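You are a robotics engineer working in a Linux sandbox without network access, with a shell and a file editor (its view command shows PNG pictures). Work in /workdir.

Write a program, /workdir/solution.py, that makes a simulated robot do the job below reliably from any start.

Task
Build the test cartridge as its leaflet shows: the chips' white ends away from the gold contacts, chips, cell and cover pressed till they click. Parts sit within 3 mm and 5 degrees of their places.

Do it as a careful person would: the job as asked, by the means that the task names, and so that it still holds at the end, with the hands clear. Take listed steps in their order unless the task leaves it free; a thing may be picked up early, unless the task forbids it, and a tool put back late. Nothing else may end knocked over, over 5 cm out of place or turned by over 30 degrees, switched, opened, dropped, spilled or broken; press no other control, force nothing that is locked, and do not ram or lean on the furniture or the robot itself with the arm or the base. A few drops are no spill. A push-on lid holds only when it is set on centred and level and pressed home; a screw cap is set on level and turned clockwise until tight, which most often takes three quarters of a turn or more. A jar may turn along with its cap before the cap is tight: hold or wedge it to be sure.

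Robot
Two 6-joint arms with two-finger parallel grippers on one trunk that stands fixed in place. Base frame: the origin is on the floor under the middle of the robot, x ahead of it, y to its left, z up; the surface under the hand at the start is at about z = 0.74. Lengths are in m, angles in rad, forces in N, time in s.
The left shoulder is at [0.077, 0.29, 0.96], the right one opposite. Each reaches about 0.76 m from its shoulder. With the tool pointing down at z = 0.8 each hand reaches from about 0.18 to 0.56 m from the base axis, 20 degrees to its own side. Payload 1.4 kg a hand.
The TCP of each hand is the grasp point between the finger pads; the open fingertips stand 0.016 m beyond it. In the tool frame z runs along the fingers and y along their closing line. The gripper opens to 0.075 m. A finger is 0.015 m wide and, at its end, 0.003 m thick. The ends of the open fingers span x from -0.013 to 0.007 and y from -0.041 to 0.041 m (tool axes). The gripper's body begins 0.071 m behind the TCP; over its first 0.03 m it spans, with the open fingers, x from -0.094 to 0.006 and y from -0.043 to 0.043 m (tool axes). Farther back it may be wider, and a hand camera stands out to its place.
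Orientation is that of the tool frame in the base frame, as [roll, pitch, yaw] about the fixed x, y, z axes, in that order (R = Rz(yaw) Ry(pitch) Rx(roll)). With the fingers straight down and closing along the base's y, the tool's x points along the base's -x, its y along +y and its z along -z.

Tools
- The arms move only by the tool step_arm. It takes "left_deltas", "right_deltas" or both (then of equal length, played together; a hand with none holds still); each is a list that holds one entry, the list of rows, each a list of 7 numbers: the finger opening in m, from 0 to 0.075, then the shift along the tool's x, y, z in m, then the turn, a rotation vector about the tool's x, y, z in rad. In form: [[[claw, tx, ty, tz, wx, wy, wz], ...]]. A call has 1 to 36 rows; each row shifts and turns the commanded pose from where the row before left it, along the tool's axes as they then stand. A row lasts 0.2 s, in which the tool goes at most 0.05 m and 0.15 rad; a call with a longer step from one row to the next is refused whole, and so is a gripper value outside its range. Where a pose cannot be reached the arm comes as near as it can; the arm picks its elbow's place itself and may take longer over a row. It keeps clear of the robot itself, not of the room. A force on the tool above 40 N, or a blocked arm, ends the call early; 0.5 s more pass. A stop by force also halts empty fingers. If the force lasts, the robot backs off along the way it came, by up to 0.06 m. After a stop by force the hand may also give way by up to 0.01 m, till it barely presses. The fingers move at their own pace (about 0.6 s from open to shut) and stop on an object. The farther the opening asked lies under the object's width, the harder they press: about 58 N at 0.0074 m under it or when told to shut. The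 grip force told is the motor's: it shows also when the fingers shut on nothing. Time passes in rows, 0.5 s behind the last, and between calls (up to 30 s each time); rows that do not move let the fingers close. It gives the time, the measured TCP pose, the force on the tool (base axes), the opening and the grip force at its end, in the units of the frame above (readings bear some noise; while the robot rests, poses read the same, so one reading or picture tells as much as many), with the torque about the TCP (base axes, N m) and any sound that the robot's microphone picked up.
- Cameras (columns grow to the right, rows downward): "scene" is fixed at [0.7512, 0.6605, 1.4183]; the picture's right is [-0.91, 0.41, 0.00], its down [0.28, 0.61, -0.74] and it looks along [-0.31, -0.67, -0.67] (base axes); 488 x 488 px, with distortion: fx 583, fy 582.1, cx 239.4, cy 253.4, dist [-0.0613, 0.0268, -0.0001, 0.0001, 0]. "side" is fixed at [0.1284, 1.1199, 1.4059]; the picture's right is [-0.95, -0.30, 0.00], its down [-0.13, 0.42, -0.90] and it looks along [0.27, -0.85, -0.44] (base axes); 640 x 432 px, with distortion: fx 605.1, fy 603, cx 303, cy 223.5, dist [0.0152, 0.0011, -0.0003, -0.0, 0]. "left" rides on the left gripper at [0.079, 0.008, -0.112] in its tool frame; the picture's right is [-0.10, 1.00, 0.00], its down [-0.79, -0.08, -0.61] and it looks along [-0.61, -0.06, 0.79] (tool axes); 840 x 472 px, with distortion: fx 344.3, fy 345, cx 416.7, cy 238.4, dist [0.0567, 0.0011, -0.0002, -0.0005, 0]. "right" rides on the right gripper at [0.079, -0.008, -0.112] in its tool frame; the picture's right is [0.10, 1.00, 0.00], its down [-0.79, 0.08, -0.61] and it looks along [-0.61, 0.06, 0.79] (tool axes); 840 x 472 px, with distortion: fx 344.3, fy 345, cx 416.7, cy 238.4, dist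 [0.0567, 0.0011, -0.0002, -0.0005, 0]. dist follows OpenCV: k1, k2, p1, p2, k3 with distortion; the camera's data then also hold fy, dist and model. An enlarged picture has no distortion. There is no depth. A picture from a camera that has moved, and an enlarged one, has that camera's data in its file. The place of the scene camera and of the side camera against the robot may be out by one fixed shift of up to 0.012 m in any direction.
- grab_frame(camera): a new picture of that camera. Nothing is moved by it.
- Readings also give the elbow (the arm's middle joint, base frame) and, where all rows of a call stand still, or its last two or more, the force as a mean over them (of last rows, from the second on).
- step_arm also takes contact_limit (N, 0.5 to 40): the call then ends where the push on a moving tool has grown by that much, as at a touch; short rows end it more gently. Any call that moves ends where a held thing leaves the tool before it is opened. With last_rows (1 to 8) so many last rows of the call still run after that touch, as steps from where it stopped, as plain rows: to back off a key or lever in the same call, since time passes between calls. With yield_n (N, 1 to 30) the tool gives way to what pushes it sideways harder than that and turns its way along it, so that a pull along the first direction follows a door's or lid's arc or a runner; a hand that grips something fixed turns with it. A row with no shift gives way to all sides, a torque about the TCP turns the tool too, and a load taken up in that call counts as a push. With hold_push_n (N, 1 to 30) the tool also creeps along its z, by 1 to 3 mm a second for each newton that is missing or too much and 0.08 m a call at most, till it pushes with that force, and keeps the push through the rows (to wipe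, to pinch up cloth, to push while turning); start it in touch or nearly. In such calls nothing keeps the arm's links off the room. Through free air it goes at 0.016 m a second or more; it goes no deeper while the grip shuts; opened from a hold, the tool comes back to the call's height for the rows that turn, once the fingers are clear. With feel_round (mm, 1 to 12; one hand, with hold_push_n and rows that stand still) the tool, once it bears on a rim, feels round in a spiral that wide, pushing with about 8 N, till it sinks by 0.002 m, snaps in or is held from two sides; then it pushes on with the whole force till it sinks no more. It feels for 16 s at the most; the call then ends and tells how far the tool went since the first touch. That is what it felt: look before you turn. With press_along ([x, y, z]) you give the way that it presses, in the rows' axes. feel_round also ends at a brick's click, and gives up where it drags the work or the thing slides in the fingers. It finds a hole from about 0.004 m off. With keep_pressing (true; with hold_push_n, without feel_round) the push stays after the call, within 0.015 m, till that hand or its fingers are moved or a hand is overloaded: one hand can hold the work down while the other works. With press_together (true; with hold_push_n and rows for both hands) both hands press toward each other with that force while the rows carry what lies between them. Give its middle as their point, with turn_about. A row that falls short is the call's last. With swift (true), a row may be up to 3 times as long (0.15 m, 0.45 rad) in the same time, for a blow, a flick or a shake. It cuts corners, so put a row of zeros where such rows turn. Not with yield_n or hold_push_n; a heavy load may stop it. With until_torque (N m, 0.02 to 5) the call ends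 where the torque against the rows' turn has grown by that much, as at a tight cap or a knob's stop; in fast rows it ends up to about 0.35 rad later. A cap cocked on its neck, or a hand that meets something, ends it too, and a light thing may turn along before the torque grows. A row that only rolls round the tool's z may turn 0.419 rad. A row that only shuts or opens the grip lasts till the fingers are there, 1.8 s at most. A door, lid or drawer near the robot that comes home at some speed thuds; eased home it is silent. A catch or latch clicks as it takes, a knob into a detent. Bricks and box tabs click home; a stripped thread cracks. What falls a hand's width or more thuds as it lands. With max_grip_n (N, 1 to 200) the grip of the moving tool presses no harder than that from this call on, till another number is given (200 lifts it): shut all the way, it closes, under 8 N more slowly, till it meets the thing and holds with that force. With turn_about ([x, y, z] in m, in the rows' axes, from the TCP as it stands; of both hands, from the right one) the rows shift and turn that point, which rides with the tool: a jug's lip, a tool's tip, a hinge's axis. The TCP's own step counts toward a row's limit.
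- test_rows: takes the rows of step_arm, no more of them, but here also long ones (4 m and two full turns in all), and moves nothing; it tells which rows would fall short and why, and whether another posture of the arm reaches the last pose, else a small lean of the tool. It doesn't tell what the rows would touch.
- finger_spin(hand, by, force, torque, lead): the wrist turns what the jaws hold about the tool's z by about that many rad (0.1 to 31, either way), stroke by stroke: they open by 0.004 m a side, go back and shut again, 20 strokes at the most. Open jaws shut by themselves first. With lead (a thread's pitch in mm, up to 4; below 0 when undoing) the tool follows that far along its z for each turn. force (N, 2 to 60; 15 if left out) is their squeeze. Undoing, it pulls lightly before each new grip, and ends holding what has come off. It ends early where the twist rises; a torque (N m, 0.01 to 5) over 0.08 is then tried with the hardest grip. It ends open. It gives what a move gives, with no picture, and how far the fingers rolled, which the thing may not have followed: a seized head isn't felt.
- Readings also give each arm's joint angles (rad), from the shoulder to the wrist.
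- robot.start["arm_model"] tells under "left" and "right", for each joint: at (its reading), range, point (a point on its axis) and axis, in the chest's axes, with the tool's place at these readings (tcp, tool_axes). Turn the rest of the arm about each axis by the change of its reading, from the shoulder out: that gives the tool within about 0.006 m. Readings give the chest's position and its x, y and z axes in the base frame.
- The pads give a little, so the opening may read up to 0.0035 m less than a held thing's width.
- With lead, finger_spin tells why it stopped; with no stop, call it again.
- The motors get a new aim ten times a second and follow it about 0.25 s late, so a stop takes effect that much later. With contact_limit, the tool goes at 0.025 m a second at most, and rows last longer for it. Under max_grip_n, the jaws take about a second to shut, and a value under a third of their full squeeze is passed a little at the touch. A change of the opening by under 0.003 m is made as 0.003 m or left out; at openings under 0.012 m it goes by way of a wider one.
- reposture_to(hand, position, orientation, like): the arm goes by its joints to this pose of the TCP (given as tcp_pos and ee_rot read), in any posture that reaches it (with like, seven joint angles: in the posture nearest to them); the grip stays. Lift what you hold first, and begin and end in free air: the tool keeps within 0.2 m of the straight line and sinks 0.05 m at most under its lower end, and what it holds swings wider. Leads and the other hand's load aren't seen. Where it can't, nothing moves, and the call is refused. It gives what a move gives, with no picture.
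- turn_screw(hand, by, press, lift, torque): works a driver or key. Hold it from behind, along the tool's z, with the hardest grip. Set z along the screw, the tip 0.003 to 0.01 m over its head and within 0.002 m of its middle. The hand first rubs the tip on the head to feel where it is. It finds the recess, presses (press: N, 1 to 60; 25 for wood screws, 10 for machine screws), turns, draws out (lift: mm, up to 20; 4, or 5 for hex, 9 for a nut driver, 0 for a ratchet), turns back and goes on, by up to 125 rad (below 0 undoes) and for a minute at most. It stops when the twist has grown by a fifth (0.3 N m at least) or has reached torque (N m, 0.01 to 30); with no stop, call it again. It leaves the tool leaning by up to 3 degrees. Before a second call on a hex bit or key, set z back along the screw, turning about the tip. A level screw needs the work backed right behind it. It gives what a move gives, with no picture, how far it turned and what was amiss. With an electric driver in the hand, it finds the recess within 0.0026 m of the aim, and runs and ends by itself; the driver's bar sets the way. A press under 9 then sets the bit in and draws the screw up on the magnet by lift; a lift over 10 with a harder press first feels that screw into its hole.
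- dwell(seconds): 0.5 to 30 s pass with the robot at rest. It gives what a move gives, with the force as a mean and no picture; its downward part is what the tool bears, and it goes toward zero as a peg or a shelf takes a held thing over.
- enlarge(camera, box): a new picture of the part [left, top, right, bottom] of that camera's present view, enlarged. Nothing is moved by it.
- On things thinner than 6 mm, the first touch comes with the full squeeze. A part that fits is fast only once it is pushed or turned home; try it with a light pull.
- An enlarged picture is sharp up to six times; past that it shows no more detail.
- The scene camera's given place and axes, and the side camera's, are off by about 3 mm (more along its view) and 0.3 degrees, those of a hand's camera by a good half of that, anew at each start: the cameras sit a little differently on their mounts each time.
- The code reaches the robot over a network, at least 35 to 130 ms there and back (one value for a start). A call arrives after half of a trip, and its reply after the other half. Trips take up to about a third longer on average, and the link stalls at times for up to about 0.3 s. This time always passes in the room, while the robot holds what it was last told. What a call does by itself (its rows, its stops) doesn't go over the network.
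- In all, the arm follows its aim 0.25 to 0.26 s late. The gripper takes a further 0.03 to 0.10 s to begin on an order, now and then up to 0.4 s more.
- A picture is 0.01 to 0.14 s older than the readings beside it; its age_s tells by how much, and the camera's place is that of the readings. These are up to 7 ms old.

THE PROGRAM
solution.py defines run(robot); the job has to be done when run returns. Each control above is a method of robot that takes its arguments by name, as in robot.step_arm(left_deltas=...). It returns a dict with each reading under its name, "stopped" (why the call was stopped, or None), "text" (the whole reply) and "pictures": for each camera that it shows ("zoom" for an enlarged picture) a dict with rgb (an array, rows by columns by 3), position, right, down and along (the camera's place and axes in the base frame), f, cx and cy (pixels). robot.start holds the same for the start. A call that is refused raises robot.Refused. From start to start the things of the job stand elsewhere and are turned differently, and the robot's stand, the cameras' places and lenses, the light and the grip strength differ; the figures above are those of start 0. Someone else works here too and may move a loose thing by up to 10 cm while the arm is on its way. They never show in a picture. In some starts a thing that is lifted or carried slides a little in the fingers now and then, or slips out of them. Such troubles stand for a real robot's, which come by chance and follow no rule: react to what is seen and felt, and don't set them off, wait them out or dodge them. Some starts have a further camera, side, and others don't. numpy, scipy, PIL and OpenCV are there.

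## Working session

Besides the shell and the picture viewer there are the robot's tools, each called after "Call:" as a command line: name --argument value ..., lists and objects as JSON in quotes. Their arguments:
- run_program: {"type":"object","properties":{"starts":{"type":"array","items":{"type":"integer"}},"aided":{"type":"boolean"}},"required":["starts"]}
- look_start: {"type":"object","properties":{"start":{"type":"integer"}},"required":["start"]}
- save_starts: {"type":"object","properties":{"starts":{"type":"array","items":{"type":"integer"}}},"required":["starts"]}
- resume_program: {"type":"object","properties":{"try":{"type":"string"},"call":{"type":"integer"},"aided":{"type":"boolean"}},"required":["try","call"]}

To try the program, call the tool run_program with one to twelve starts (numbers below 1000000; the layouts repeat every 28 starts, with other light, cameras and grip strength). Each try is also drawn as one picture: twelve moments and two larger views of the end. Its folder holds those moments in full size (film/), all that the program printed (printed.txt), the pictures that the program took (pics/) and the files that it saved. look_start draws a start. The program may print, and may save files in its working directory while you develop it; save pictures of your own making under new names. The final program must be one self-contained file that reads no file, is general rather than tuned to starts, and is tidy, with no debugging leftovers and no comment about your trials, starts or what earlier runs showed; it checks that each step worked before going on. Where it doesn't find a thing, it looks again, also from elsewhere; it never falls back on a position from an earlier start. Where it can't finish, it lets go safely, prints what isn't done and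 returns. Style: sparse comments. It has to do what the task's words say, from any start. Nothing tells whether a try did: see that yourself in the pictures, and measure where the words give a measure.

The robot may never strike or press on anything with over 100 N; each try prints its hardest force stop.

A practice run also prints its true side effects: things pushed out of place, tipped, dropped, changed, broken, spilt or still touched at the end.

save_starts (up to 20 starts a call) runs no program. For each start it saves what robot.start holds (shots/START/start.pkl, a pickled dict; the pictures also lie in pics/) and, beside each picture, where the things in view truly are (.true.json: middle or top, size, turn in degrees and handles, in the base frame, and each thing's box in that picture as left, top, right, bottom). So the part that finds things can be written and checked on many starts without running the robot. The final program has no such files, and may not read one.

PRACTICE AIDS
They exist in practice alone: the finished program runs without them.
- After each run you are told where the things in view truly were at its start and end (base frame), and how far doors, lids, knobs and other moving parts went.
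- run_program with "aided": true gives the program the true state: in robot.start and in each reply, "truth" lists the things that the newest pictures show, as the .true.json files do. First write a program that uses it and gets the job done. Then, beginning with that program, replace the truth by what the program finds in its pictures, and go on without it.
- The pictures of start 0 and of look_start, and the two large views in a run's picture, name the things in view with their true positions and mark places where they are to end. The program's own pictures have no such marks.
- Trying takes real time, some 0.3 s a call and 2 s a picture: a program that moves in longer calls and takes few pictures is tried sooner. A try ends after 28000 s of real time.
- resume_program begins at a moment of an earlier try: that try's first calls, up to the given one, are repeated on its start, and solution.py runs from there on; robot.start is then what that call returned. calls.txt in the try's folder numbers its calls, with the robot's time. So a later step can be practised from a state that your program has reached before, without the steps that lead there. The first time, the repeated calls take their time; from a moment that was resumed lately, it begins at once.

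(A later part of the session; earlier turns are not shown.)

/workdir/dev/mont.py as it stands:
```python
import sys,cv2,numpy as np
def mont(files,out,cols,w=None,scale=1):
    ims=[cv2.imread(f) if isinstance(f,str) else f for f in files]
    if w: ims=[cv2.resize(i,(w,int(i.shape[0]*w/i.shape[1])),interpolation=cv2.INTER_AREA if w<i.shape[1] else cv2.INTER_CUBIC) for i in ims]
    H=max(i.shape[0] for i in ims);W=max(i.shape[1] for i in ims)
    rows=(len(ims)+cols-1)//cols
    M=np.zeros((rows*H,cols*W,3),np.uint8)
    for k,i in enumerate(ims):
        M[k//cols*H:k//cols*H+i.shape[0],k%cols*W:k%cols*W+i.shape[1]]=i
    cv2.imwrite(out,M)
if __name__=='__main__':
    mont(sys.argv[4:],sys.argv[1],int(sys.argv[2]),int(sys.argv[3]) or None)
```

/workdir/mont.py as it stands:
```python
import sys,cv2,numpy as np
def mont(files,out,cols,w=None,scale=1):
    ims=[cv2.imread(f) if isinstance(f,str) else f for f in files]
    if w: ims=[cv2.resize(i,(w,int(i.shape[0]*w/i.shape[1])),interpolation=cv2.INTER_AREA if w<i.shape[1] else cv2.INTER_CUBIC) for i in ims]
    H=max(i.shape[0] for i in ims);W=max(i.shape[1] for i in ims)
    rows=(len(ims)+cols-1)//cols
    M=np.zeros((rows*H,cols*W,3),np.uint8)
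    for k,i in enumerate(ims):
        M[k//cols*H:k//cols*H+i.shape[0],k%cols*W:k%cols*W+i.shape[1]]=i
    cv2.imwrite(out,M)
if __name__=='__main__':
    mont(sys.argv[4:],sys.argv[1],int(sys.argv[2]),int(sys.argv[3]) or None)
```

Call:
run_program --starts '[107,109,108,105,113,114,115,116,117,118,119,120]'

```text
start 107: the program ran to its end; ended at 1324 s after 879 calls; force stops 0; side effects: none; picture: runs/055_start107/film.png
truly, at the start (base frame, m): cartridge board middle [0.573, 0.105, 0.767], turned -90.0 degrees; program chip middle [0.398, -0.076, 0.745], turned -161.0 degrees; picture chip middle [0.427, 0.08, 0.756], turned 105.0 degrees; memory chip middle [0.44, -0.165, 0.756], turned 121.0 degrees; logic chip middle [0.48, -0.205, 0.763], turned -90.0 degrees; coin cell middle [0.48, -0.275, 0.763], turned -90.0 degrees; cartridge cover middle [0.578, -0.291, 0.761], turned 93.0 degrees
truly, at the end (base frame, m): cartridge board middle [0.511, -0.081, 0.762], turned -90.0 degrees; program chip middle [0.515, -0.036, 0.765], turned -90.0 degrees; picture chip middle [0.515, -0.059, 0.765], turned -91.0 degrees; memory chip middle [0.515, -0.082, 0.766], turned -90.0 degrees; logic chip middle [0.515, -0.1, 0.765], turned -91.0 degrees; coin cell middle [0.509, -0.142, 0.762], turned -104.0 degrees; cartridge cover middle [0.578, -0.291, 0.761], turned 93.0 degrees
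[59] Trouble: the board slipped out of the fingers
[162] Trouble: the picture chip slipped out of the fingers
[295] Trouble: the logic chip slipped out of the fingers
[407] Trouble: the coin cell slipped out of the fingers
[495] Trouble: the coin cell is not to be found
[571] Trouble: the coin cell is not to be found
[648] Trouble: the coin cell is not to be found
[724] Trouble: the coin cell is not to be found
[800] Trouble: the coin cell is not to be found
[876] Trouble: the coin cell is not to be found
[876] Giving up: the coin cell is not to be found
[879] Not fitted: coin cell, cover

start 109: the program ran to its end; ended at 743 s after 513 calls; force stops 1, the hardest at 40 N; side effects: none; picture: runs/055_start109/film.png
truly, at the start (base frame, m): cartridge board middle [0.573, 0.205, 0.767], turned -90.0 degrees; program chip middle [0.437, 0.223, 0.756], turned 115.0 degrees; picture chip middle [0.5, 0.296, 0.756], turned -136.0 degrees; memory chip middle [0.437, 0.008, 0.756], turned 153.0 degrees; logic chip middle [0.48, -0.105, 0.763], turned -90.0 degrees; coin cell middle [0.48, -0.175, 0.763], turned -90.0 degrees; cartridge cover middle [0.581, -0.107, 0.761], turned 169.0 degrees
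truly, at the end (base frame, m): cartridge board middle [0.51, 0.019, 0.762], turned -90.0 degrees; program chip middle [0.514, 0.064, 0.765], turned -90.0 degrees; picture chip middle [0.515, 0.041, 0.765], turned -90.0 degrees; memory chip middle [0.514, 0.018, 0.766], turned -91.0 degrees; logic chip middle [0.515, 0.0, 0.765], turned -90.0 degrees; coin cell middle [0.386, 0.021, 0.742], turned -19.0 degrees; cartridge cover middle [0.593, -0.105, 0.761], turned 167.0 degrees
[35] Trouble: the board slipped out of the fingers
[84] Trouble: the picture chip slipped out of the fingers
[164] Trouble: the big chip is not where it was
[275] Trouble: the logic chip slipped out of the fingers
[348] Trouble: the coin cell slipped out of the fingers
[369] Trouble: the fingers do not get round the coin cell
[400] Trouble: the fingers do not get round the coin cell
[432] Trouble: the fingers missed the coin cell
[469] Trouble: the coin cell could not be gripped where it lay
[490] Trouble: the coin cell could not be gripped where it lay
[511] Trouble: the coin cell could not be gripped where it lay
[511] Giving up: the coin cell could not be gripped where it lay
[513] Not fitted: coin cell, cover

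start 108: the program ran to its end; ended at 658 s after 492 calls; force stops 0; side effects: none; picture: runs/055_start108/film.png
truly, at the start (base frame, m): cartridge board middle [0.573, 0.105, 0.767], turned -90.0 degrees; program chip middle [0.44, -0.058, 0.756], turned -61.0 degrees; picture chip middle [0.396, 0.152, 0.745], turned -150.0 degrees; memory chip middle [0.417, -0.116, 0.752], turned -81.0 degrees; logic chip middle [0.48, -0.205, 0.763], turned -90.0 degrees; coin cell middle [0.48, -0.275, 0.763], turned -90.0 degrees; cartridge cover middle [0.6, -0.176, 0.761], turned -97.0 degrees
truly, at the end (base frame, m): cartridge board middle [0.51, -0.08, 0.762], turned -90.0 degrees; program chip middle [0.515, -0.035, 0.765], turned -89.0 degrees; picture chip middle [0.515, -0.058, 0.765], turned -90.0 degrees; memory chip middle [0.515, -0.081, 0.766], turned -90.0 degrees; logic chip middle [0.515, -0.1, 0.766], turned -90.0 degrees; coin cell middle [0.516, -0.122, 0.765], turned -90.0 degrees; cartridge cover middle [0.51, -0.08, 0.764], turned -90.0 degrees; cartridge bottom shell middle [0.51, -0.08, 0.757], turned -90.0 degrees
[59] Trouble: the board slipped out of the fingers
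[111] Trouble: the program chip slipped out of the fingers
[281] Trouble: the logic chip slipped out of the fingers
[309] Trouble: the logic chip is not where it was
[371] Trouble: the coin cell slipped out of the fingers
[426] Trouble: the cover slipped out of the fingers
[492] The cartridge is built.

start 105: the program ran to its end; ended at 763 s after 567 calls; force stops 0; side effects: none; picture: runs/055_start105/film.png
truly, at the start (base frame, m): cartridge board middle [0.523, 0.205, 0.767], turned -90.0 degrees; program chip middle [0.345, 0.176, 0.745], turned 153.0 degrees; picture chip middle [0.45, 0.18, 0.756], turned -80.0 degrees; memory chip middle [0.394, 0.076, 0.756], turned 103.0 degrees; logic chip middle [0.43, -0.105, 0.763], turned -90.0 degrees; coin cell middle [0.43, -0.175, 0.763], turned -90.0 degrees; cartridge cover middle [0.523, -0.165, 0.761], turned -90.0 degrees; cartridge bottom shell middle [0.46, 0.02, 0.757], turned -90.0 degrees; cartridge kit board middle [0.475, 0.02, 0.751], turned -90.0 degrees
truly, at the end (base frame, m): cartridge board middle [0.46, 0.02, 0.762], turned -90.0 degrees; program chip middle [0.464, 0.065, 0.765], turned -90.0 degrees; picture chip middle [0.464, 0.042, 0.765], turned -90.0 degrees; memory chip middle [0.464, 0.019, 0.765], turned -90.0 degrees; logic chip middle [0.464, 0.001, 0.766], turned -90.0 degrees; coin cell middle [0.466, -0.022, 0.765], turned 0.0 degrees; cartridge cover middle [0.46, 0.02, 0.764], turned -90.0 degrees
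[39] Trouble: the board slipped out of the fingers
[82] Trouble: the picture chip is not where it was
[189] Trouble: the memory chip slipped out of the fingers
[356] Trouble: the logic chip slipped out of the fingers
[385] Trouble: the logic chip does not sit in its place
[453] Trouble: the coin cell slipped out of the fingers
[508] Trouble: the cover slipped out of the fingers
[567] The cartridge is built.

start 113: the program ran to its end; ended at 724 s after 488 calls; force stops 0; side effects: none; picture: runs/055_start113/film.png
truly, at the start (base frame, m): cartridge board middle [0.573, 0.205, 0.767], turned -90.0 degrees; program chip middle [0.396, -0.086, 0.745], turned -179.0 degrees; picture chip middle [0.415, 0.075, 0.752], turned -104.0 degrees; memory chip middle [0.564, 0.287, 0.756], turned -80.0 degrees; logic chip middle [0.48, -0.105, 0.763], turned -90.0 degrees; coin cell middle [0.48, -0.175, 0.763], turned -90.0 degrees; cartridge cover middle [0.59, -0.192, 0.761], turned -130.0 degrees; cartridge bottom shell middle [0.51, 0.02, 0.757], turned -90.0 degrees; cartridge kit board middle [0.525, 0.02, 0.751], turned -90.0 degrees
truly, at the end (base frame, m): cartridge board middle [0.51, 0.02, 0.762], turned -90.0 degrees; program chip middle [0.514, 0.065, 0.765], turned -90.0 degrees; picture chip middle [0.515, 0.042, 0.765], turned -90.0 degrees; memory chip middle [0.515, 0.019, 0.765], turned -90.0 degrees; logic chip middle [0.515, 0.0, 0.766], turned -90.0 degrees; coin cell middle [0.516, -0.022, 0.765], turned -90.0 degrees; cartridge cover middle [0.511, 0.02, 0.764], turned -90.0 degrees
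[37] Trouble: the board slipped out of the fingers
[259] Trouble: the logic chip slipped out of the fingers
[399] Trouble: the coin cell slipped out of the fingers
[435] Trouble: the cover slipped out of the fingers
[488] The cartridge is built.

start 114: the program ran to its end; ended at 576 s after 421 calls; force stops 0; side effects: none; picture: runs/055_start114/film.png
truly, at the start (base frame, m): cartridge board middle [0.573, 0.155, 0.767], turned -90.0 degrees; program chip middle [0.383, 0.184, 0.745], turned 171.0 degrees; picture chip middle [0.431, -0.057, 0.756], turned 38.0 degrees; memory chip middle [0.442, 0.003, 0.756], turned 148.0 degrees; logic chip middle [0.48, -0.155, 0.763], turned -90.0 degrees; coin cell middle [0.48, -0.225, 0.763], turned -90.0 degrees; cartridge cover middle [0.598, -0.049, 0.761], turned 79.0 degrees; cartridge bottom shell middle [0.51, -0.03, 0.757], turned -90.0 degrees; cartridge kit board middle [0.525, -0.03, 0.751], turned -90.0 degrees
truly, at the end (base frame, m): cartridge board middle [0.511, -0.03, 0.762], turned -90.0 degrees; program chip middle [0.515, 0.015, 0.765], turned -90.0 degrees; picture chip middle [0.515, -0.008, 0.765], turned -90.0 degrees; memory chip middle [0.515, -0.031, 0.765], turned -90.0 degrees; logic chip middle [0.515, -0.05, 0.766], turned -90.0 degrees; coin cell middle [0.517, -0.072, 0.765], turned -90.0 degrees; cartridge cover middle [0.511, -0.03, 0.764], turned -90.0 degrees
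[34] Trouble: the board slipped out of the fingers
[115] Trouble: the memory chip slipped out of the fingers
[264] Trouble: the logic chip slipped out of the fingers
[328] Trouble: the coin cell slipped out of the fingers
[386] Trouble: the cover slipped out of the fingers
[421] The cartridge is built.

start 115: the program ran to its end; ended at 232 s after 151 calls; force stops 0; side effects: none; picture: runs/055_start115/film.png
truly, at the start (base frame, m): cartridge board middle [0.573, 0.255, 0.767], turned -90.0 degrees; program chip middle [0.435, 0.209, 0.756], turned -86.0 degrees; picture chip middle [0.397, 0.015, 0.745], turned 151.0 degrees; memory chip middle [0.527, 0.374, 0.745], turned -35.0 degrees; logic chip middle [0.48, -0.055, 0.763], turned -90.0 degrees; coin cell middle [0.48, -0.125, 0.763], turned -90.0 degrees; cartridge cover middle [0.598, 0.055, 0.761], turned -96.0 degrees
truly, at the end (base frame, m): cartridge board middle [0.543, 0.115, 0.76], turned -91.0 degrees; program chip middle [0.435, 0.209, 0.756], turned -86.0 degrees; picture chip middle [0.397, 0.015, 0.745], turned 151.0 degrees; memory chip middle [0.527, 0.374, 0.745], turned -35.0 degrees; logic chip middle [0.48, -0.055, 0.763], turned -90.0 degrees; coin cell middle [0.48, -0.125, 0.763], turned -90.0 degrees; cartridge cover middle [0.6, 0.054, 0.761], turned -98.0 degrees; cartridge bottom shell middle [0.51, 0.07, 0.757], turned -90.0 degrees
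[35] Trouble: the board slipped out of the fingers
[57] Trouble: the fingers do not get round the board
[74] Trouble: the fingers do not get round the board
[92] Trouble: the fingers do not get round the board
[107] Trouble: the fingers do not get round the board
[128] Trouble: the fingers do not get round the board
[149] Trouble: the fingers do not get round the board
[149] Giving up: the fingers do not get round the board
[151] Not fitted: board, program chip, picture chip, memory chip, logic chip, coin cell, cover

start 116: the program ran to its end; ended at 597 s after 467 calls; force stops 0; side effects: none; picture: runs/055_start116/film.png
truly, at the start (base frame, m): cartridge board middle [0.573, 0.205, 0.767], turned -90.0 degrees; program chip middle [0.568, 0.289, 0.756], turned 103.0 degrees; picture chip middle [0.436, 0.122, 0.756], turned -99.0 degrees; memory chip middle [0.435, 0.204, 0.756], turned -121.0 degrees; logic chip middle [0.48, -0.105, 0.763], turned -90.0 degrees; coin cell middle [0.48, -0.175, 0.763], turned -90.0 degrees; cartridge cover middle [0.601, -0.135, 0.761], turned 76.0 degrees
truly, at the end (base frame, m): cartridge board middle [0.511, 0.02, 0.762], turned -90.0 degrees; program chip middle [0.514, 0.065, 0.765], turned -90.0 degrees; picture chip middle [0.515, 0.042, 0.765], turned -90.0 degrees; memory chip middle [0.515, 0.019, 0.765], turned -90.0 degrees; logic chip middle [0.515, 0.0, 0.765], turned -90.0 degrees; coin cell middle [0.516, -0.022, 0.765], turned -91.0 degrees; cartridge cover middle [0.511, 0.02, 0.764], turned -90.0 degrees
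[41] Trouble: the board slipped out of the fingers
[125] Trouble: the memory chip slipped out of the fingers
[239] Trouble: the logic chip slipped out of the fingers
[294] Trouble: the coin cell slipped out of the fingers
[309] Trouble: the coin cell is not where it was
[408] Trouble: the cover slipped out of the fingers
[467] The cartridge is built.

start 117: the program ran to its end; ended at 615 s after 455 calls; force stops 0; side effects: none; picture: runs/055_start117/film.png
truly, at the start (base frame, m): cartridge board middle [0.523, 0.205, 0.767], turned -90.0 degrees; program chip middle [0.466, 0.327, 0.745], turned -58.0 degrees; picture chip middle [0.378, 0.184, 0.756], turned 146.0 degrees; memory chip middle [0.388, 0.255, 0.756], turned 18.0 degrees; logic chip middle [0.43, -0.105, 0.763], turned -90.0 degrees; coin cell middle [0.43, -0.175, 0.763], turned -90.0 degrees; cartridge cover middle [0.523, -0.165, 0.761], turned -90.0 degrees
truly, at the end (base frame, m): cartridge board middle [0.46, 0.02, 0.762], turned -90.0 degrees; program chip middle [0.464, 0.065, 0.765], turned -90.0 degrees; picture chip middle [0.464, 0.042, 0.766], turned -90.0 degrees; memory chip middle [0.464, 0.019, 0.765], turned -90.0 degrees; logic chip middle [0.465, 0.001, 0.765], turned -89.0 degrees; coin cell middle [0.466, -0.022, 0.765], turned -90.0 degrees; cartridge cover middle [0.461, 0.02, 0.764], turned -90.0 degrees
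[33] Trouble: the board slipped out of the fingers
[112] Trouble: the picture chip slipped out of the fingers
[278] Trouble: the logic chip slipped out of the fingers
[369] Trouble: the coin cell slipped out of the fingers
[411] Trouble: the cover slipped out of the fingers
[455] The cartridge is built.

start 118: the program ran to its end; ended at 637 s after 475 calls; force stops 0; side effects: none; picture: runs/055_start118/film.png
truly, at the start (base frame, m): cartridge board middle [0.573, 0.205, 0.767], turned -90.0 degrees; program chip middle [0.503, 0.313, 0.745], turned -101.0 degrees; picture chip middle [0.407, -0.121, 0.745], turned -19.0 degrees; memory chip middle [0.437, 0.088, 0.756], turned -33.0 degrees; logic chip middle [0.48, -0.105, 0.763], turned -90.0 degrees; coin cell middle [0.48, -0.175, 0.763], turned -90.0 degrees; cartridge cover middle [0.579, -0.192, 0.761], turned -134.0 degrees; cartridge bottom shell middle [0.51, 0.02, 0.757], turned -90.0 degrees; cartridge kit board middle [0.525, 0.02, 0.751], turned -90.0 degrees
truly, at the end (base frame, m): cartridge board middle [0.511, 0.02, 0.762], turned -90.0 degrees; program chip middle [0.515, 0.064, 0.765], turned -90.0 degrees; picture chip middle [0.515, 0.042, 0.766], turned -90.0 degrees; memory chip middle [0.515, 0.019, 0.766], turned -90.0 degrees; logic chip middle [0.515, 0.0, 0.765], turned -90.0 degrees; coin cell middle [0.517, -0.022, 0.765], turned -89.0 degrees; cartridge cover middle [0.511, 0.02, 0.764], turned -90.0 degrees
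[34] Trouble: the board slipped out of the fingers
[87] Trouble: the memory chip slipped out of the fingers
[252] Trouble: the logic chip slipped out of the fingers
[342] Trouble: the coin cell slipped out of the fingers
[413] Trouble: the cover slipped out of the fingers
[475] The cartridge is built.

start 119: the program ran to its end; ended at 849 s after 661 calls; force stops 0; side effects: none; picture: runs/055_start119/film.png
truly, at the start (base frame, m): cartridge board middle [0.573, 0.255, 0.767], turned -90.0 degrees; program chip middle [0.402, 0.075, 0.745], turned -158.0 degrees; picture chip middle [0.48, 0.195, 0.763], turned -90.0 degrees; memory chip middle [0.507, 0.366, 0.75], turned -179.0 degrees; logic chip middle [0.48, -0.055, 0.763], turned -90.0 degrees; coin cell middle [0.48, -0.125, 0.763], turned -90.0 degrees; cartridge cover middle [0.566, -0.15, 0.761], turned 55.0 degrees
truly, at the end (base frame, m): cartridge board middle [0.51, 0.069, 0.762], turned -90.0 degrees; program chip middle [0.514, 0.114, 0.766], turned -90.0 degrees; picture chip middle [0.514, 0.091, 0.765], turned -90.0 degrees; memory chip middle [0.514, 0.068, 0.766], turned -90.0 degrees; logic chip middle [0.514, 0.05, 0.765], turned -90.0 degrees; coin cell middle [0.516, 0.027, 0.765], turned -90.0 degrees; cartridge cover middle [0.511, 0.07, 0.764], turned -90.0 degrees
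[36] Trouble: the board slipped out of the fingers
[229] Trouble: the logic chip slipped out of the fingers
[347] Trouble: the coin cell slipped out of the fingers
[422] Trouble: the coin cell does not go in
[478] Trouble: the coin cell does not go in
[534] Trouble: the coin cell does not go in
[633] Trouble: the cover slipped out of the fingers
[661] The cartridge is built.

start 120: the program ran to its end; ended at 652 s after 494 calls; force stops 0; side effects: none; picture: runs/055_start120/film.png
truly, at the start (base frame, m): cartridge board middle [0.573, 0.205, 0.767], turned -90.0 degrees; program chip middle [0.404, 0.191, 0.745], turned 84.0 degrees; picture chip middle [0.434, 0.265, 0.756], turned 46.0 degrees; memory chip middle [0.4, -0.066, 0.745], turned 28.0 degrees; logic chip middle [0.48, -0.105, 0.763], turned -90.0 degrees; coin cell middle [0.48, -0.175, 0.763], turned -90.0 degrees; cartridge cover middle [0.585, -0.126, 0.761], turned -29.0 degrees; cartridge bottom shell middle [0.51, 0.02, 0.757], turned -90.0 degrees; cartridge kit board middle [0.525, 0.02, 0.751], turned -90.0 degrees
truly, at the end (base frame, m): cartridge board middle [0.511, 0.02, 0.762], turned -90.0 degrees; program chip middle [0.515, 0.065, 0.765], turned -90.0 degrees; picture chip middle [0.515, 0.042, 0.765], turned -90.0 degrees; memory chip middle [0.515, 0.019, 0.765], turned -90.0 degrees; logic chip middle [0.515, 0.001, 0.765], turned -91.0 degrees; coin cell middle [0.517, -0.022, 0.765], turned -90.0 degrees; cartridge cover middle [0.511, 0.02, 0.764], turned -90.0 degrees
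[32] Trouble: the board slipped out of the fingers
[245] Trouble: the logic chip slipped out of the fingers
[322] Trouble: the coin cell slipped out of the fingers
[405] Trouble: the cover slipped out of the fingers
[457] Trouble: the cover does not sit in its place
[494] The cartridge is built.
```

```bash
cd /workdir && grep -c "slipped" runs/04[3789]_*/log.txt runs/050*/log.txt | grep -v ":0"; awk -F'[][]' '$2+0>=400 && $2+0<=440' runs/055_start107/log.txt | cut -c1-150; awk -F'[][]' '$2+0>=33 && $2+0<=95' runs/055_start115/log.txt | cut -c1-170
```

```text
runs/047_start75/log.txt:1
runs/050_start95/log.txt:1
[402]   gripped 23.3 [-0.1  1.2 -0.8  0.2 -0.1  0.4]
[404] INSERT coin cell [ 486.8 -312.   766.8] yaw -180 tilt 2 t=551 real=952
[405]   DROP coin cell [ 512.  -130.3  788.3] yaw -12 tilt 4
[407] Trouble: the coin cell slipped out of the fingers
[407] RECOVER t=561 real=966
[411] kit [528.5 -69.2 751. ] yaw -0 tilt 0 -0.1
[412] search right [ 452.  -129.4  899.1] yaw 0 tilt 170
[414] find coin cell False [-0.  -0.  -0.3 -0.2 -0.  -0.3] 0.09 31
[415] find coin cell False [-4.  -0.6  1.2  0.2 -7.8  0.6] 0.36 70
[416] find coin cell False [-1.4 -0.1 -0.7  2.5 -2.9  0.8] 0.06 14
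[417] identify coin cell [576.3  83.8 751. ] False (2.2s)
[418] identify coin cell [482.3  44.7 751. ] False (2.2s)
[419] identify coin cell [ 542.5 -244.7  751. ] False (2.1s)
[420] identify coin cell [ 512.2 -130.   761. ] False (2.7s)
[421] identify coin cell [520.9 -77.2 761. ] False (3.5s)
[423] search left [ 315.8  139.5 1005.4] yaw -0 tilt 160
[425] find coin cell False [-0.2  1.2 -1.8 -0.2 -0.1 -0.3] 0.12 25
[426] find coin cell False [-2.5  2.1 -2.6 -0.5 -5.7 -1.8] 0.43 52
[427] find coin cell False [ 0.   0.1 -0.1  2.5 -3.1 -0. ] 0.00 0
[428] identify coin cell [ 546.9 -288.4  751. ] False (4.4s)
[429] identify coin cell [ 598.4 -273.2  751. ] False (1.5s)
[430] identify coin cell [ 486.  -189.5  751. ] False (2.3s)
[431] identify coin cell [650.5 -75.  740. ] False (1.6s)
[432] identify coin cell [ 650.1 -149.2  740. ] False (2.0s)
[434] search right [ 316.2 -130.1 1005.7] yaw 1 tilt 160
[436] find coin cell False [-0.3  0.2 -0.5 -0.1 -0.  -0.2] 0.10 23
[437] find coin cell False [-2.7 -0.3 -1.9 -1.9 -6.8  3.6] 0.45 54
[438] find coin cell False [ 0.8 -0.   0.7  2.5 -3.1 -0.1] 0.00 0
[439] identify coin cell [ 593.2 -242.1  751. ] False (1.8s)
[440] identify coin cell [ 602.6 -281.8  751. ] False (1.3s)
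[ 33]   DROP board [526.9 120.5 783.8] yaw 2 tilt 1
[ 35] Trouble: the board slipped out of the fingers
[ 35] RECOVER t=48 real=102
[ 39] kit [520.5  77.3 751. ] yaw 0 tilt 0 0.1
[ 40] search left [468.4 120.8 899.1] yaw -0 tilt 170
[ 42] find board False [-0.5  0.1  0.1 -0.1 -0.4  1.2] 0.01 17
[ 43] find board False [ 0.1 -0.5  1.8 -0.4 -0.5 -0.2] 0.12 251
[ 44] find board False [-0.8  1.2 -0.9  0.2 -0.4 -2.3] 0.08 150
[ 45] FOUND board [537.7 122.3 756.9] yaw -1 tilt 11
[ 45] identify board [531.8 117.2 751. ] True (1.8s)
[ 45] PICK board [537.7 122.3 756.9] yaw -1 tilt 11 t=61 real=130
[ 51]   close left w 38.0 [544.4 124.8 776.5] yaw 89 tilt 143
[ 55]   home 2 [0.8 3.3 2.2] [-0.6  0.  -2.3 -0.2  0.1 -0. ] look 0.92
[ 57]   gripped 47.2 [ 2.3  0.  14.  -2.9 -0.3  0.3]
[ 57] Trouble: the fingers do not get round the board
[ 57] RECOVER t=80 real=154
[ 60] kit [520.  78. 751.] yaw 0 tilt 0 0.1
[ 60] PICK board [536.  120.  754.9] yaw -1 tilt 9 t=88 real=163
[ 66]   close left w 38.0 [543.9 124.9 775.6] yaw 89 tilt 143
[ 72]   home 3 [0.8 2.6 1.2] [-1.5 -0.1 -0.1] [ 0.1 -0.5 -2.3  0.2  2.   0. ] look 0.91
[ 74]   gripped 47.2 [ 2.5 -1.5 15.9 -3.1 -1.2  0.5]
[ 74] Trouble: the fingers do not get round the board
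[ 74] RECOVER t=109 real=192
[ 77] kit [520.5  77.7 751. ] yaw 0 tilt 0 0.1
[ 77] PICK board [536.3 120.1 754.6] yaw -1 tilt 12 t=117 real=201
[ 86]   close left w 38.0 [544.4 124.8 776.5] yaw 89 tilt 143
[ 90]   home 2 [-0.8  2.1 -0.7] [ 0.6 -0.4  1.2 -0.2  0.2  0.1] look 0.91
[ 92]   gripped 47.2 [ 3.1 -1.  13.9 -2.6 -0.4  0.4]
[ 92] Trouble: the fingers do not get round the board
[ 92] RECOVER t=138 real=233
[ 95] kit [520.3  77.8 751. ] yaw 0 tilt 0 0.1
[ 95] PICK board [536.5 120.6 755. ] yaw -1 tilt 9 t=146 real=240
```

```bash
cd /workdir && awk -F'[][]' '$2+0>=344' runs/055_start109/log.txt | cut -c1-170
```

```text
[345] INSERT coin cell [ 476.1 -166.2  776.3] yaw 1 tilt 5 t=460 real=825
[346]   DROP coin cell [514.  -82.9 790.6] yaw 1 tilt 3
[348] Trouble: the coin cell slipped out of the fingers
[348] RECOVER t=465 real=831
[352] kit [524.   30.7 751. ] yaw 0 tilt 0 0.0
[353] search right [452.5 -82.4 900.1] yaw 0 tilt 170
[355] find coin cell False [ 0.  -0.7 -0.1 -0.2  0.  -0.3] 0.08 31
[356] find coin cell False [-2.9 -0.4 -0.2 -1.   0.8  1.5] 0.26 42
[357] find coin cell False [-1.6  2.9  0.7 -1.1  1.3  2.7] 0.16 20
[358] FOUND coin cell [497.3 -79.2 757.8] yaw -21 tilt 180
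[358] identify coin cell [500.2 -80.7 751. ] True (4.6s)
[358] PICK coin cell [497.3 -79.2 757.8] yaw -21 tilt 180 t=477 real=859
[361]   close right w 24.6 [493.2 -81.7 766.8] yaw 24 tilt 139
[363]   find coin cell True [ 3.   2.3 -2.6  0.1 -1.  -0.4] 0.82 69
[367]   home 3 [-3.4 -2.7  3.7] [-0.5 -1.7  1.2] [-0.5  0.2 -0.9 -0.2 -0.1 -1.1] look 0.80
[369]   gripped 34.8 [ 8.5  5.3 11.9 -0.2 -6.1 -2.7]
[369] Trouble: the fingers do not get round the coin cell
[369] RECOVER t=496 real=880
[372] kit [523.1  30.3 751. ] yaw -0 tilt 0 -0.0
[372] PICK coin cell [502.9 -77.4 751.6] yaw -19 tilt 179 t=502 real=887
[375]   find coin cell True [ 1.9 -3.4 -1.8 -2.2  0.5  0.5] 0.68 74
[382]   find coin cell True [-7.4  1.3  5.3  2.5 -1.2 -2.9] 0.80 97
[386]   find coin cell True [ 6.9  4.6 -5.  -1.3 -2.4  1.4] 0.91 58
[386]   close right w 24.6 [499.1 -77.3 762.5] yaw 28 tilt 138
[388]   home 1  [-0.2  1.2  1.  -0.4  0.  -3. ] look 0.80
[394]   find coin cell False [-1.7  1.1 -1.4  2.1 -4.6 -2.8] 0.91 20
[395]   look again right wide [ 0.6 -0.1  2.8  0.2 -0.1  0.1] 0.78 979
[396]   find coin cell True [  1.4   3.    1.   -0.3  -3.5 -17. ] 0.94 32
[399]   TEXT stops so far: 1, the hardest at 40 N
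[399]   TEXT stopped in row 1 (right hand): the force on the tool passed its limit at 40 N (the readings are from after the stop); the commanded pose is now the measured 
[399]   STOP stopped in row 1 (right hand): the force on the tool passed its limit at 40 N (the reading
[400]   gripped 34.8 [-2.9 -1.   2.6 -0.5 -2.2  9.9]
[400] Trouble: the fingers do not get round the coin cell
[400] RECOVER t=541 real=946
[401]   TEXT stops so far: 1, the hardest at 40 N
[402]   TEXT stops so far: 1, the hardest at 40 N
[403]   TEXT stops so far: 1, the hardest at 40 N
[403]   RESTATE
[404] kit [523.5  30.9 751. ] yaw 0 tilt 0 0.1
[404] PICK coin cell [507.2 -73.1 754.6] yaw -26 tilt 179 t=548 real=956
[405]   TEXT stops so far: 1, the hardest at 40 N
[407]   find coin cell True [-9.2 -6.3  1.8 -0.8 -1.3 -4.3] 0.78 106
[408]   TEXT stops so far: 1, the hardest at 40 N
[409]   TEXT stops so far: 1, the hardest at 40 N
[411]   close right w 24.6 [493.7 -81.2 768.4] yaw 19 tilt 150
[412]   TEXT stops so far: 1, the hardest at 40 N
[413]   home 1  [-0.4 -0.   2.  -0.2  0.5  1. ] look 0.79
[414]   TEXT stops so far: 1, the hardest at 40 N
[416]   TEXT stops so far: 1, the hardest at 40 N
[418]   TEXT stops so far: 1, the hardest at 40 N
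[418]   gripped 23.0 [-0.5 -0.   0.4  0.1  1.5  0.4]
[419]   TEXT stops so far: 1, the hardest at 40 N
[420]   find coin cell True [ 7.5  3.4 -3.1  1.   0.4 -1.6] 0.76 85
[420] HAND_OVER coin cell [506.3 -76.5 765.4] yaw -28 tilt 179 t=572 real=1000
[421]   TEXT stops so far: 1, the hardest at 40 N
[422]   find coin cell True [-3.  -4.3  2.6 -0.4  0.  -1. ] 0.65 97
[423]   TEXT stops so far: 1, the hardest at 40 N
[424]   TEXT stops so far: 1, the hardest at 40 N
[426]   close left w 24.6 [356.4  61.7 859.3] yaw -62 tilt 103
[427]   TEXT stops so far: 1, the hardest at 40 N
[428]   home 1  [-0.5  3.1  0.1  0.4  0.4  0.4] look 0.78
[429]   TEXT stops so far: 1, the hardest at 40 N
[431]   TEXT stops so far: 1, the hardest at 40 N
[432]   TEXT stops so far: 1, the hardest at 40 N
[432]   SHUT 1.1@858.4 31.1@858.4
[432]   gripped 31.1 [ 1.7  0.6 -0.8  0.4  0.8  0.9]
[432] Trouble: the fingers missed the coin cell
[432] RECOVER t=591 real=1045
[433]   TEXT stops so far: 1, the hardest at 40 N
[434]   TEXT stops so far: 1, the hardest at 40 N
[435]   TEXT stops so far: 1, the hardest at 40 N
[436]   TEXT stops so far: 1, the hardest at 40 N
[436]   SET_ASIDE coin cell [369.4  18.9 870.4] yaw -57 tilt 98 t=600 real=1058
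[437]     kit [517.3  27.3 751. ] yaw 0 tilt 0 0.1
[438]     TEXT stops so far: 1, the hardest at 40 N
[438]     TEXT stopped in row 13 (right hand): the force on the tool changed by as much as was asked; the commanded pose now lies on the row's line, as far along as the t
[438]     STOP stopped in row 13 (right hand): the force on the tool changed by as much as was asked; the
[439]     TEXT stops so far: 1, the hardest at 40 N
[440]     TEXT stops so far: 1, the hardest at 40 N
[441] kit [520.9  28.3 751. ] yaw 0 tilt 0 0.0
[442] TEXT stops so far: 1, the hardest at 40 N
[443] TEXT stops so far: 1, the hardest at 40 N
[444] TEXT stops so far: 1, the hardest at 40 N
[444] RESTATE
[445] TEXT stops so far: 1, the hardest at 40 N
[445] search left [320.6  22.5 903.1] yaw -0 tilt 175
[447] find coin cell False [-0.4  0.6 -1.  -0.1 -0.1 -0.7] 0.10 25
[448] find coin cell False [-1.2 -1.8 -0.4 -1.6 -1.6 -3.7] 0.09 5
[449] identify coin cell [476.1 252.1 751. ] False (2.8s)
[450] identify coin cell [475.  197.6 751. ] False (2.0s)
[451] identify coin cell [567.1 239.9 751. ] False (2.3s)
[452] identify coin cell [570.9 182.2 751. ] False (2.2s)
[453] identify coin cell [472.6 142.1 751. ] False (2.2s)
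[454] TEXT stops so far: 1, the hardest at 40 N
[454] search left [ 317.1  138.7 1004.9] yaw -0 tilt 160
[456] find coin cell False [-0.4  0.6 -1.1 -0.2 -0.  -0.3] 0.11 24
[457] find coin cell False [-2.9  1.2 -1.   2.1  2.4 -1.1] 0.40 40
[458] find coin cell False [0. 0. 0. 0. 0. 0.] 0.00 0
[459] identify coin cell [ 611. -112.  751.] False (1.4s)
[460] identify coin cell [564.3 -64.  751. ] False (2.0s)
[461] FOUND coin cell [644.8 -59.4 750.7] yaw -136 tilt 33
[461] identify coin cell [643.7 -74.6 740. ] True (2.6s)
[461] PICK coin cell [644.8 -59.4 750.7] yaw -136 tilt 33 t=636 real=1142
[461]   DISLODGE coin cell [644.8 -59.4 750.7] yaw -136 tilt 33 t=636 real=1142
[462]     TEXT stops so far: 1, the hardest at 40 N
[463]     TEXT stops so far: 1, the hardest at 40 N
[465]     find coin cell True [-9.2  0.9  1.8  0.7 -9.8 -0.6] 0.84 106
[466]     TEXT stops so far: 1, the hardest at 40 N
[467]     home 1  [ 0.  -0.3  0.6 -0.3  0.4 -0.3] look 0.90
[468]     TEXT stops so far: 1, the hardest at 40 N
[469]     TEXT stops so far: 1, the hardest at 40 N
[469] Trouble: the coin cell could not be gripped where it lay
[469] RECOVER t=659 real=1161
[470]   TEXT stops so far: 1, the hardest at 40 N
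[471]   TEXT stops so far: 1, the hardest at 40 N
[472] kit [523.6  30.8 751. ] yaw 0 tilt 0 0.1
[473] TEXT stops so far: 1, the hardest at 40 N
[473] search right [549.7 -58.  869.7] yaw 0 tilt 150
[475] find coin cell True [-1.7  0.7 -1.5  0.  11.   0. ] 0.76 94
[476] TEXT stops so far: 1, the hardest at 40 N
[477] TEXT stops so far: 1, the hardest at 40 N
[477] search left [ 317.1  138.2 1004.5] yaw -0 tilt 160
[479] find coin cell False [-0.1  0.9 -1.1 -0.2 -0.1  0.1] 0.11 25
[480] find coin cell False [-2.1  1.2 -1.8  0.6  1.1 -1.9] 0.38 37
[481] find coin cell True [-0.9 -0.  -0.6 -0.8  9.2  0.5] 0.73 57
[482] FOUND coin cell [645.4 -59.2 750.1] yaw -67 tilt 33
[482] identify coin cell [645.4 -74.  740. ] True (2.3s)
[482] PICK coin cell [645.4 -59.2 750.1] yaw -67 tilt 33 t=679 real=1192
[482]   DISLODGE coin cell [645.4 -59.2 750.1] yaw -67 tilt 33 t=679 real=1193
[483]     TEXT stops so far: 1, the hardest at 40 N
[484]     TEXT stops so far: 1, the hardest at 40 N
[486]     find coin cell True [-10.7   0.6   4.4   1.3 -10.1  -0.5] 0.83 104
[487]     TEXT stops so far: 1, the hardest at 40 N
[488]     home 1  [-0.1  0.5  1.6 -0.1  0.  -0.2] look 0.94
[489]     TEXT stops so far: 1, the hardest at 40 N
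[490]     TEXT stops so far: 1, the hardest at 40 N
[490] Trouble: the coin cell could not be gripped where it lay
[490] RECOVER t=698 real=1212
[491]   TEXT stops so far: 1, the hardest at 40 N
[492]   TEXT stops so far: 1, the hardest at 40 N
[493] kit [523.2  30.7 751. ] yaw 0 tilt 0 0.1
[494] TEXT stops so far: 1, the hardest at 40 N
[494] search right [546.9 -70.3 869.7] yaw -0 tilt 150
[496] find coin cell True [-0.8  0.9 -0.1 -0.  10.8  0.1] 0.65 76
[497] TEXT stops so far: 1, the hardest at 40 N
[498] TEXT stops so far: 1, the hardest at 40 N
[498] search left [ 315.8  139.8 1003.6] yaw -0 tilt 160
[500] find coin cell False [-0.3  0.7 -1.1 -0.3 -0.  -0.1] 0.12 24
[501] find coin cell False [-2.3  1.  -1.7  1.3  1.5 -2.7] 0.39 30
[502] find coin cell True [ 0.1  1.8 -0.4 -1.5  9.5 -0.5] 0.81 58
[503] FOUND coin cell [645.9 -56.  749.8] yaw -71 tilt 33
[503] identify coin cell [644.1 -74.2 740. ] True (2.7s)
[503] PICK coin cell [645.9 -56.  749.8] yaw -71 tilt 33 t=718 real=1243
[503]   DISLODGE coin cell [645.9 -56.  749.8] yaw -71 tilt 33 t=718 real=1243
[504]     TEXT stops so far: 1, the hardest at 40 N
[505]     TEXT stops so far: 1, the hardest at 40 N
[507]     find coin cell True [-10.7   1.8   3.4   1.1  -9.8  -0.3] 0.84 110
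[508]     TEXT stops so far: 1, the hardest at 40 N
[509]     home 1  [-0.  -0.9  1.2 -0.  -0.1 -0.2] look 0.91
[510]     TEXT stops so far: 1, the hardest at 40 N
[511]     TEXT stops so far: 1, the hardest at 40 N
[511] Trouble: the coin cell could not be gripped where it lay
[511] Giving up: the coin cell could not be gripped where it lay
[511] RECOVER t=737 real=1262
[512]   TEXT stops so far: 1, the hardest at 40 N
[513]   TEXT stops so far: 1, the hardest at 40 N
[513] Not fitted: coin cell, cover
[513] real 1267 {'step_arm': 715, 'enlarge': 264, 'grab_frame': 96} cpu 126
```

```bash
cd /workdir && rm -f view/a.png; python mont.py view/a.png 3 520 runs/055_start107/o420_*.jpg runs/055_start115/o045_*.jpg runs/055_start115/o055_*.jpg runs/055_start115/o057_*.jpg runs/055_start109/o358_*.jpg runs/055_start109/o369_*.jpg runs/055_start109/o432_*.jpg runs/055_start109/o461_*.jpg
```

```text
(no output)
```

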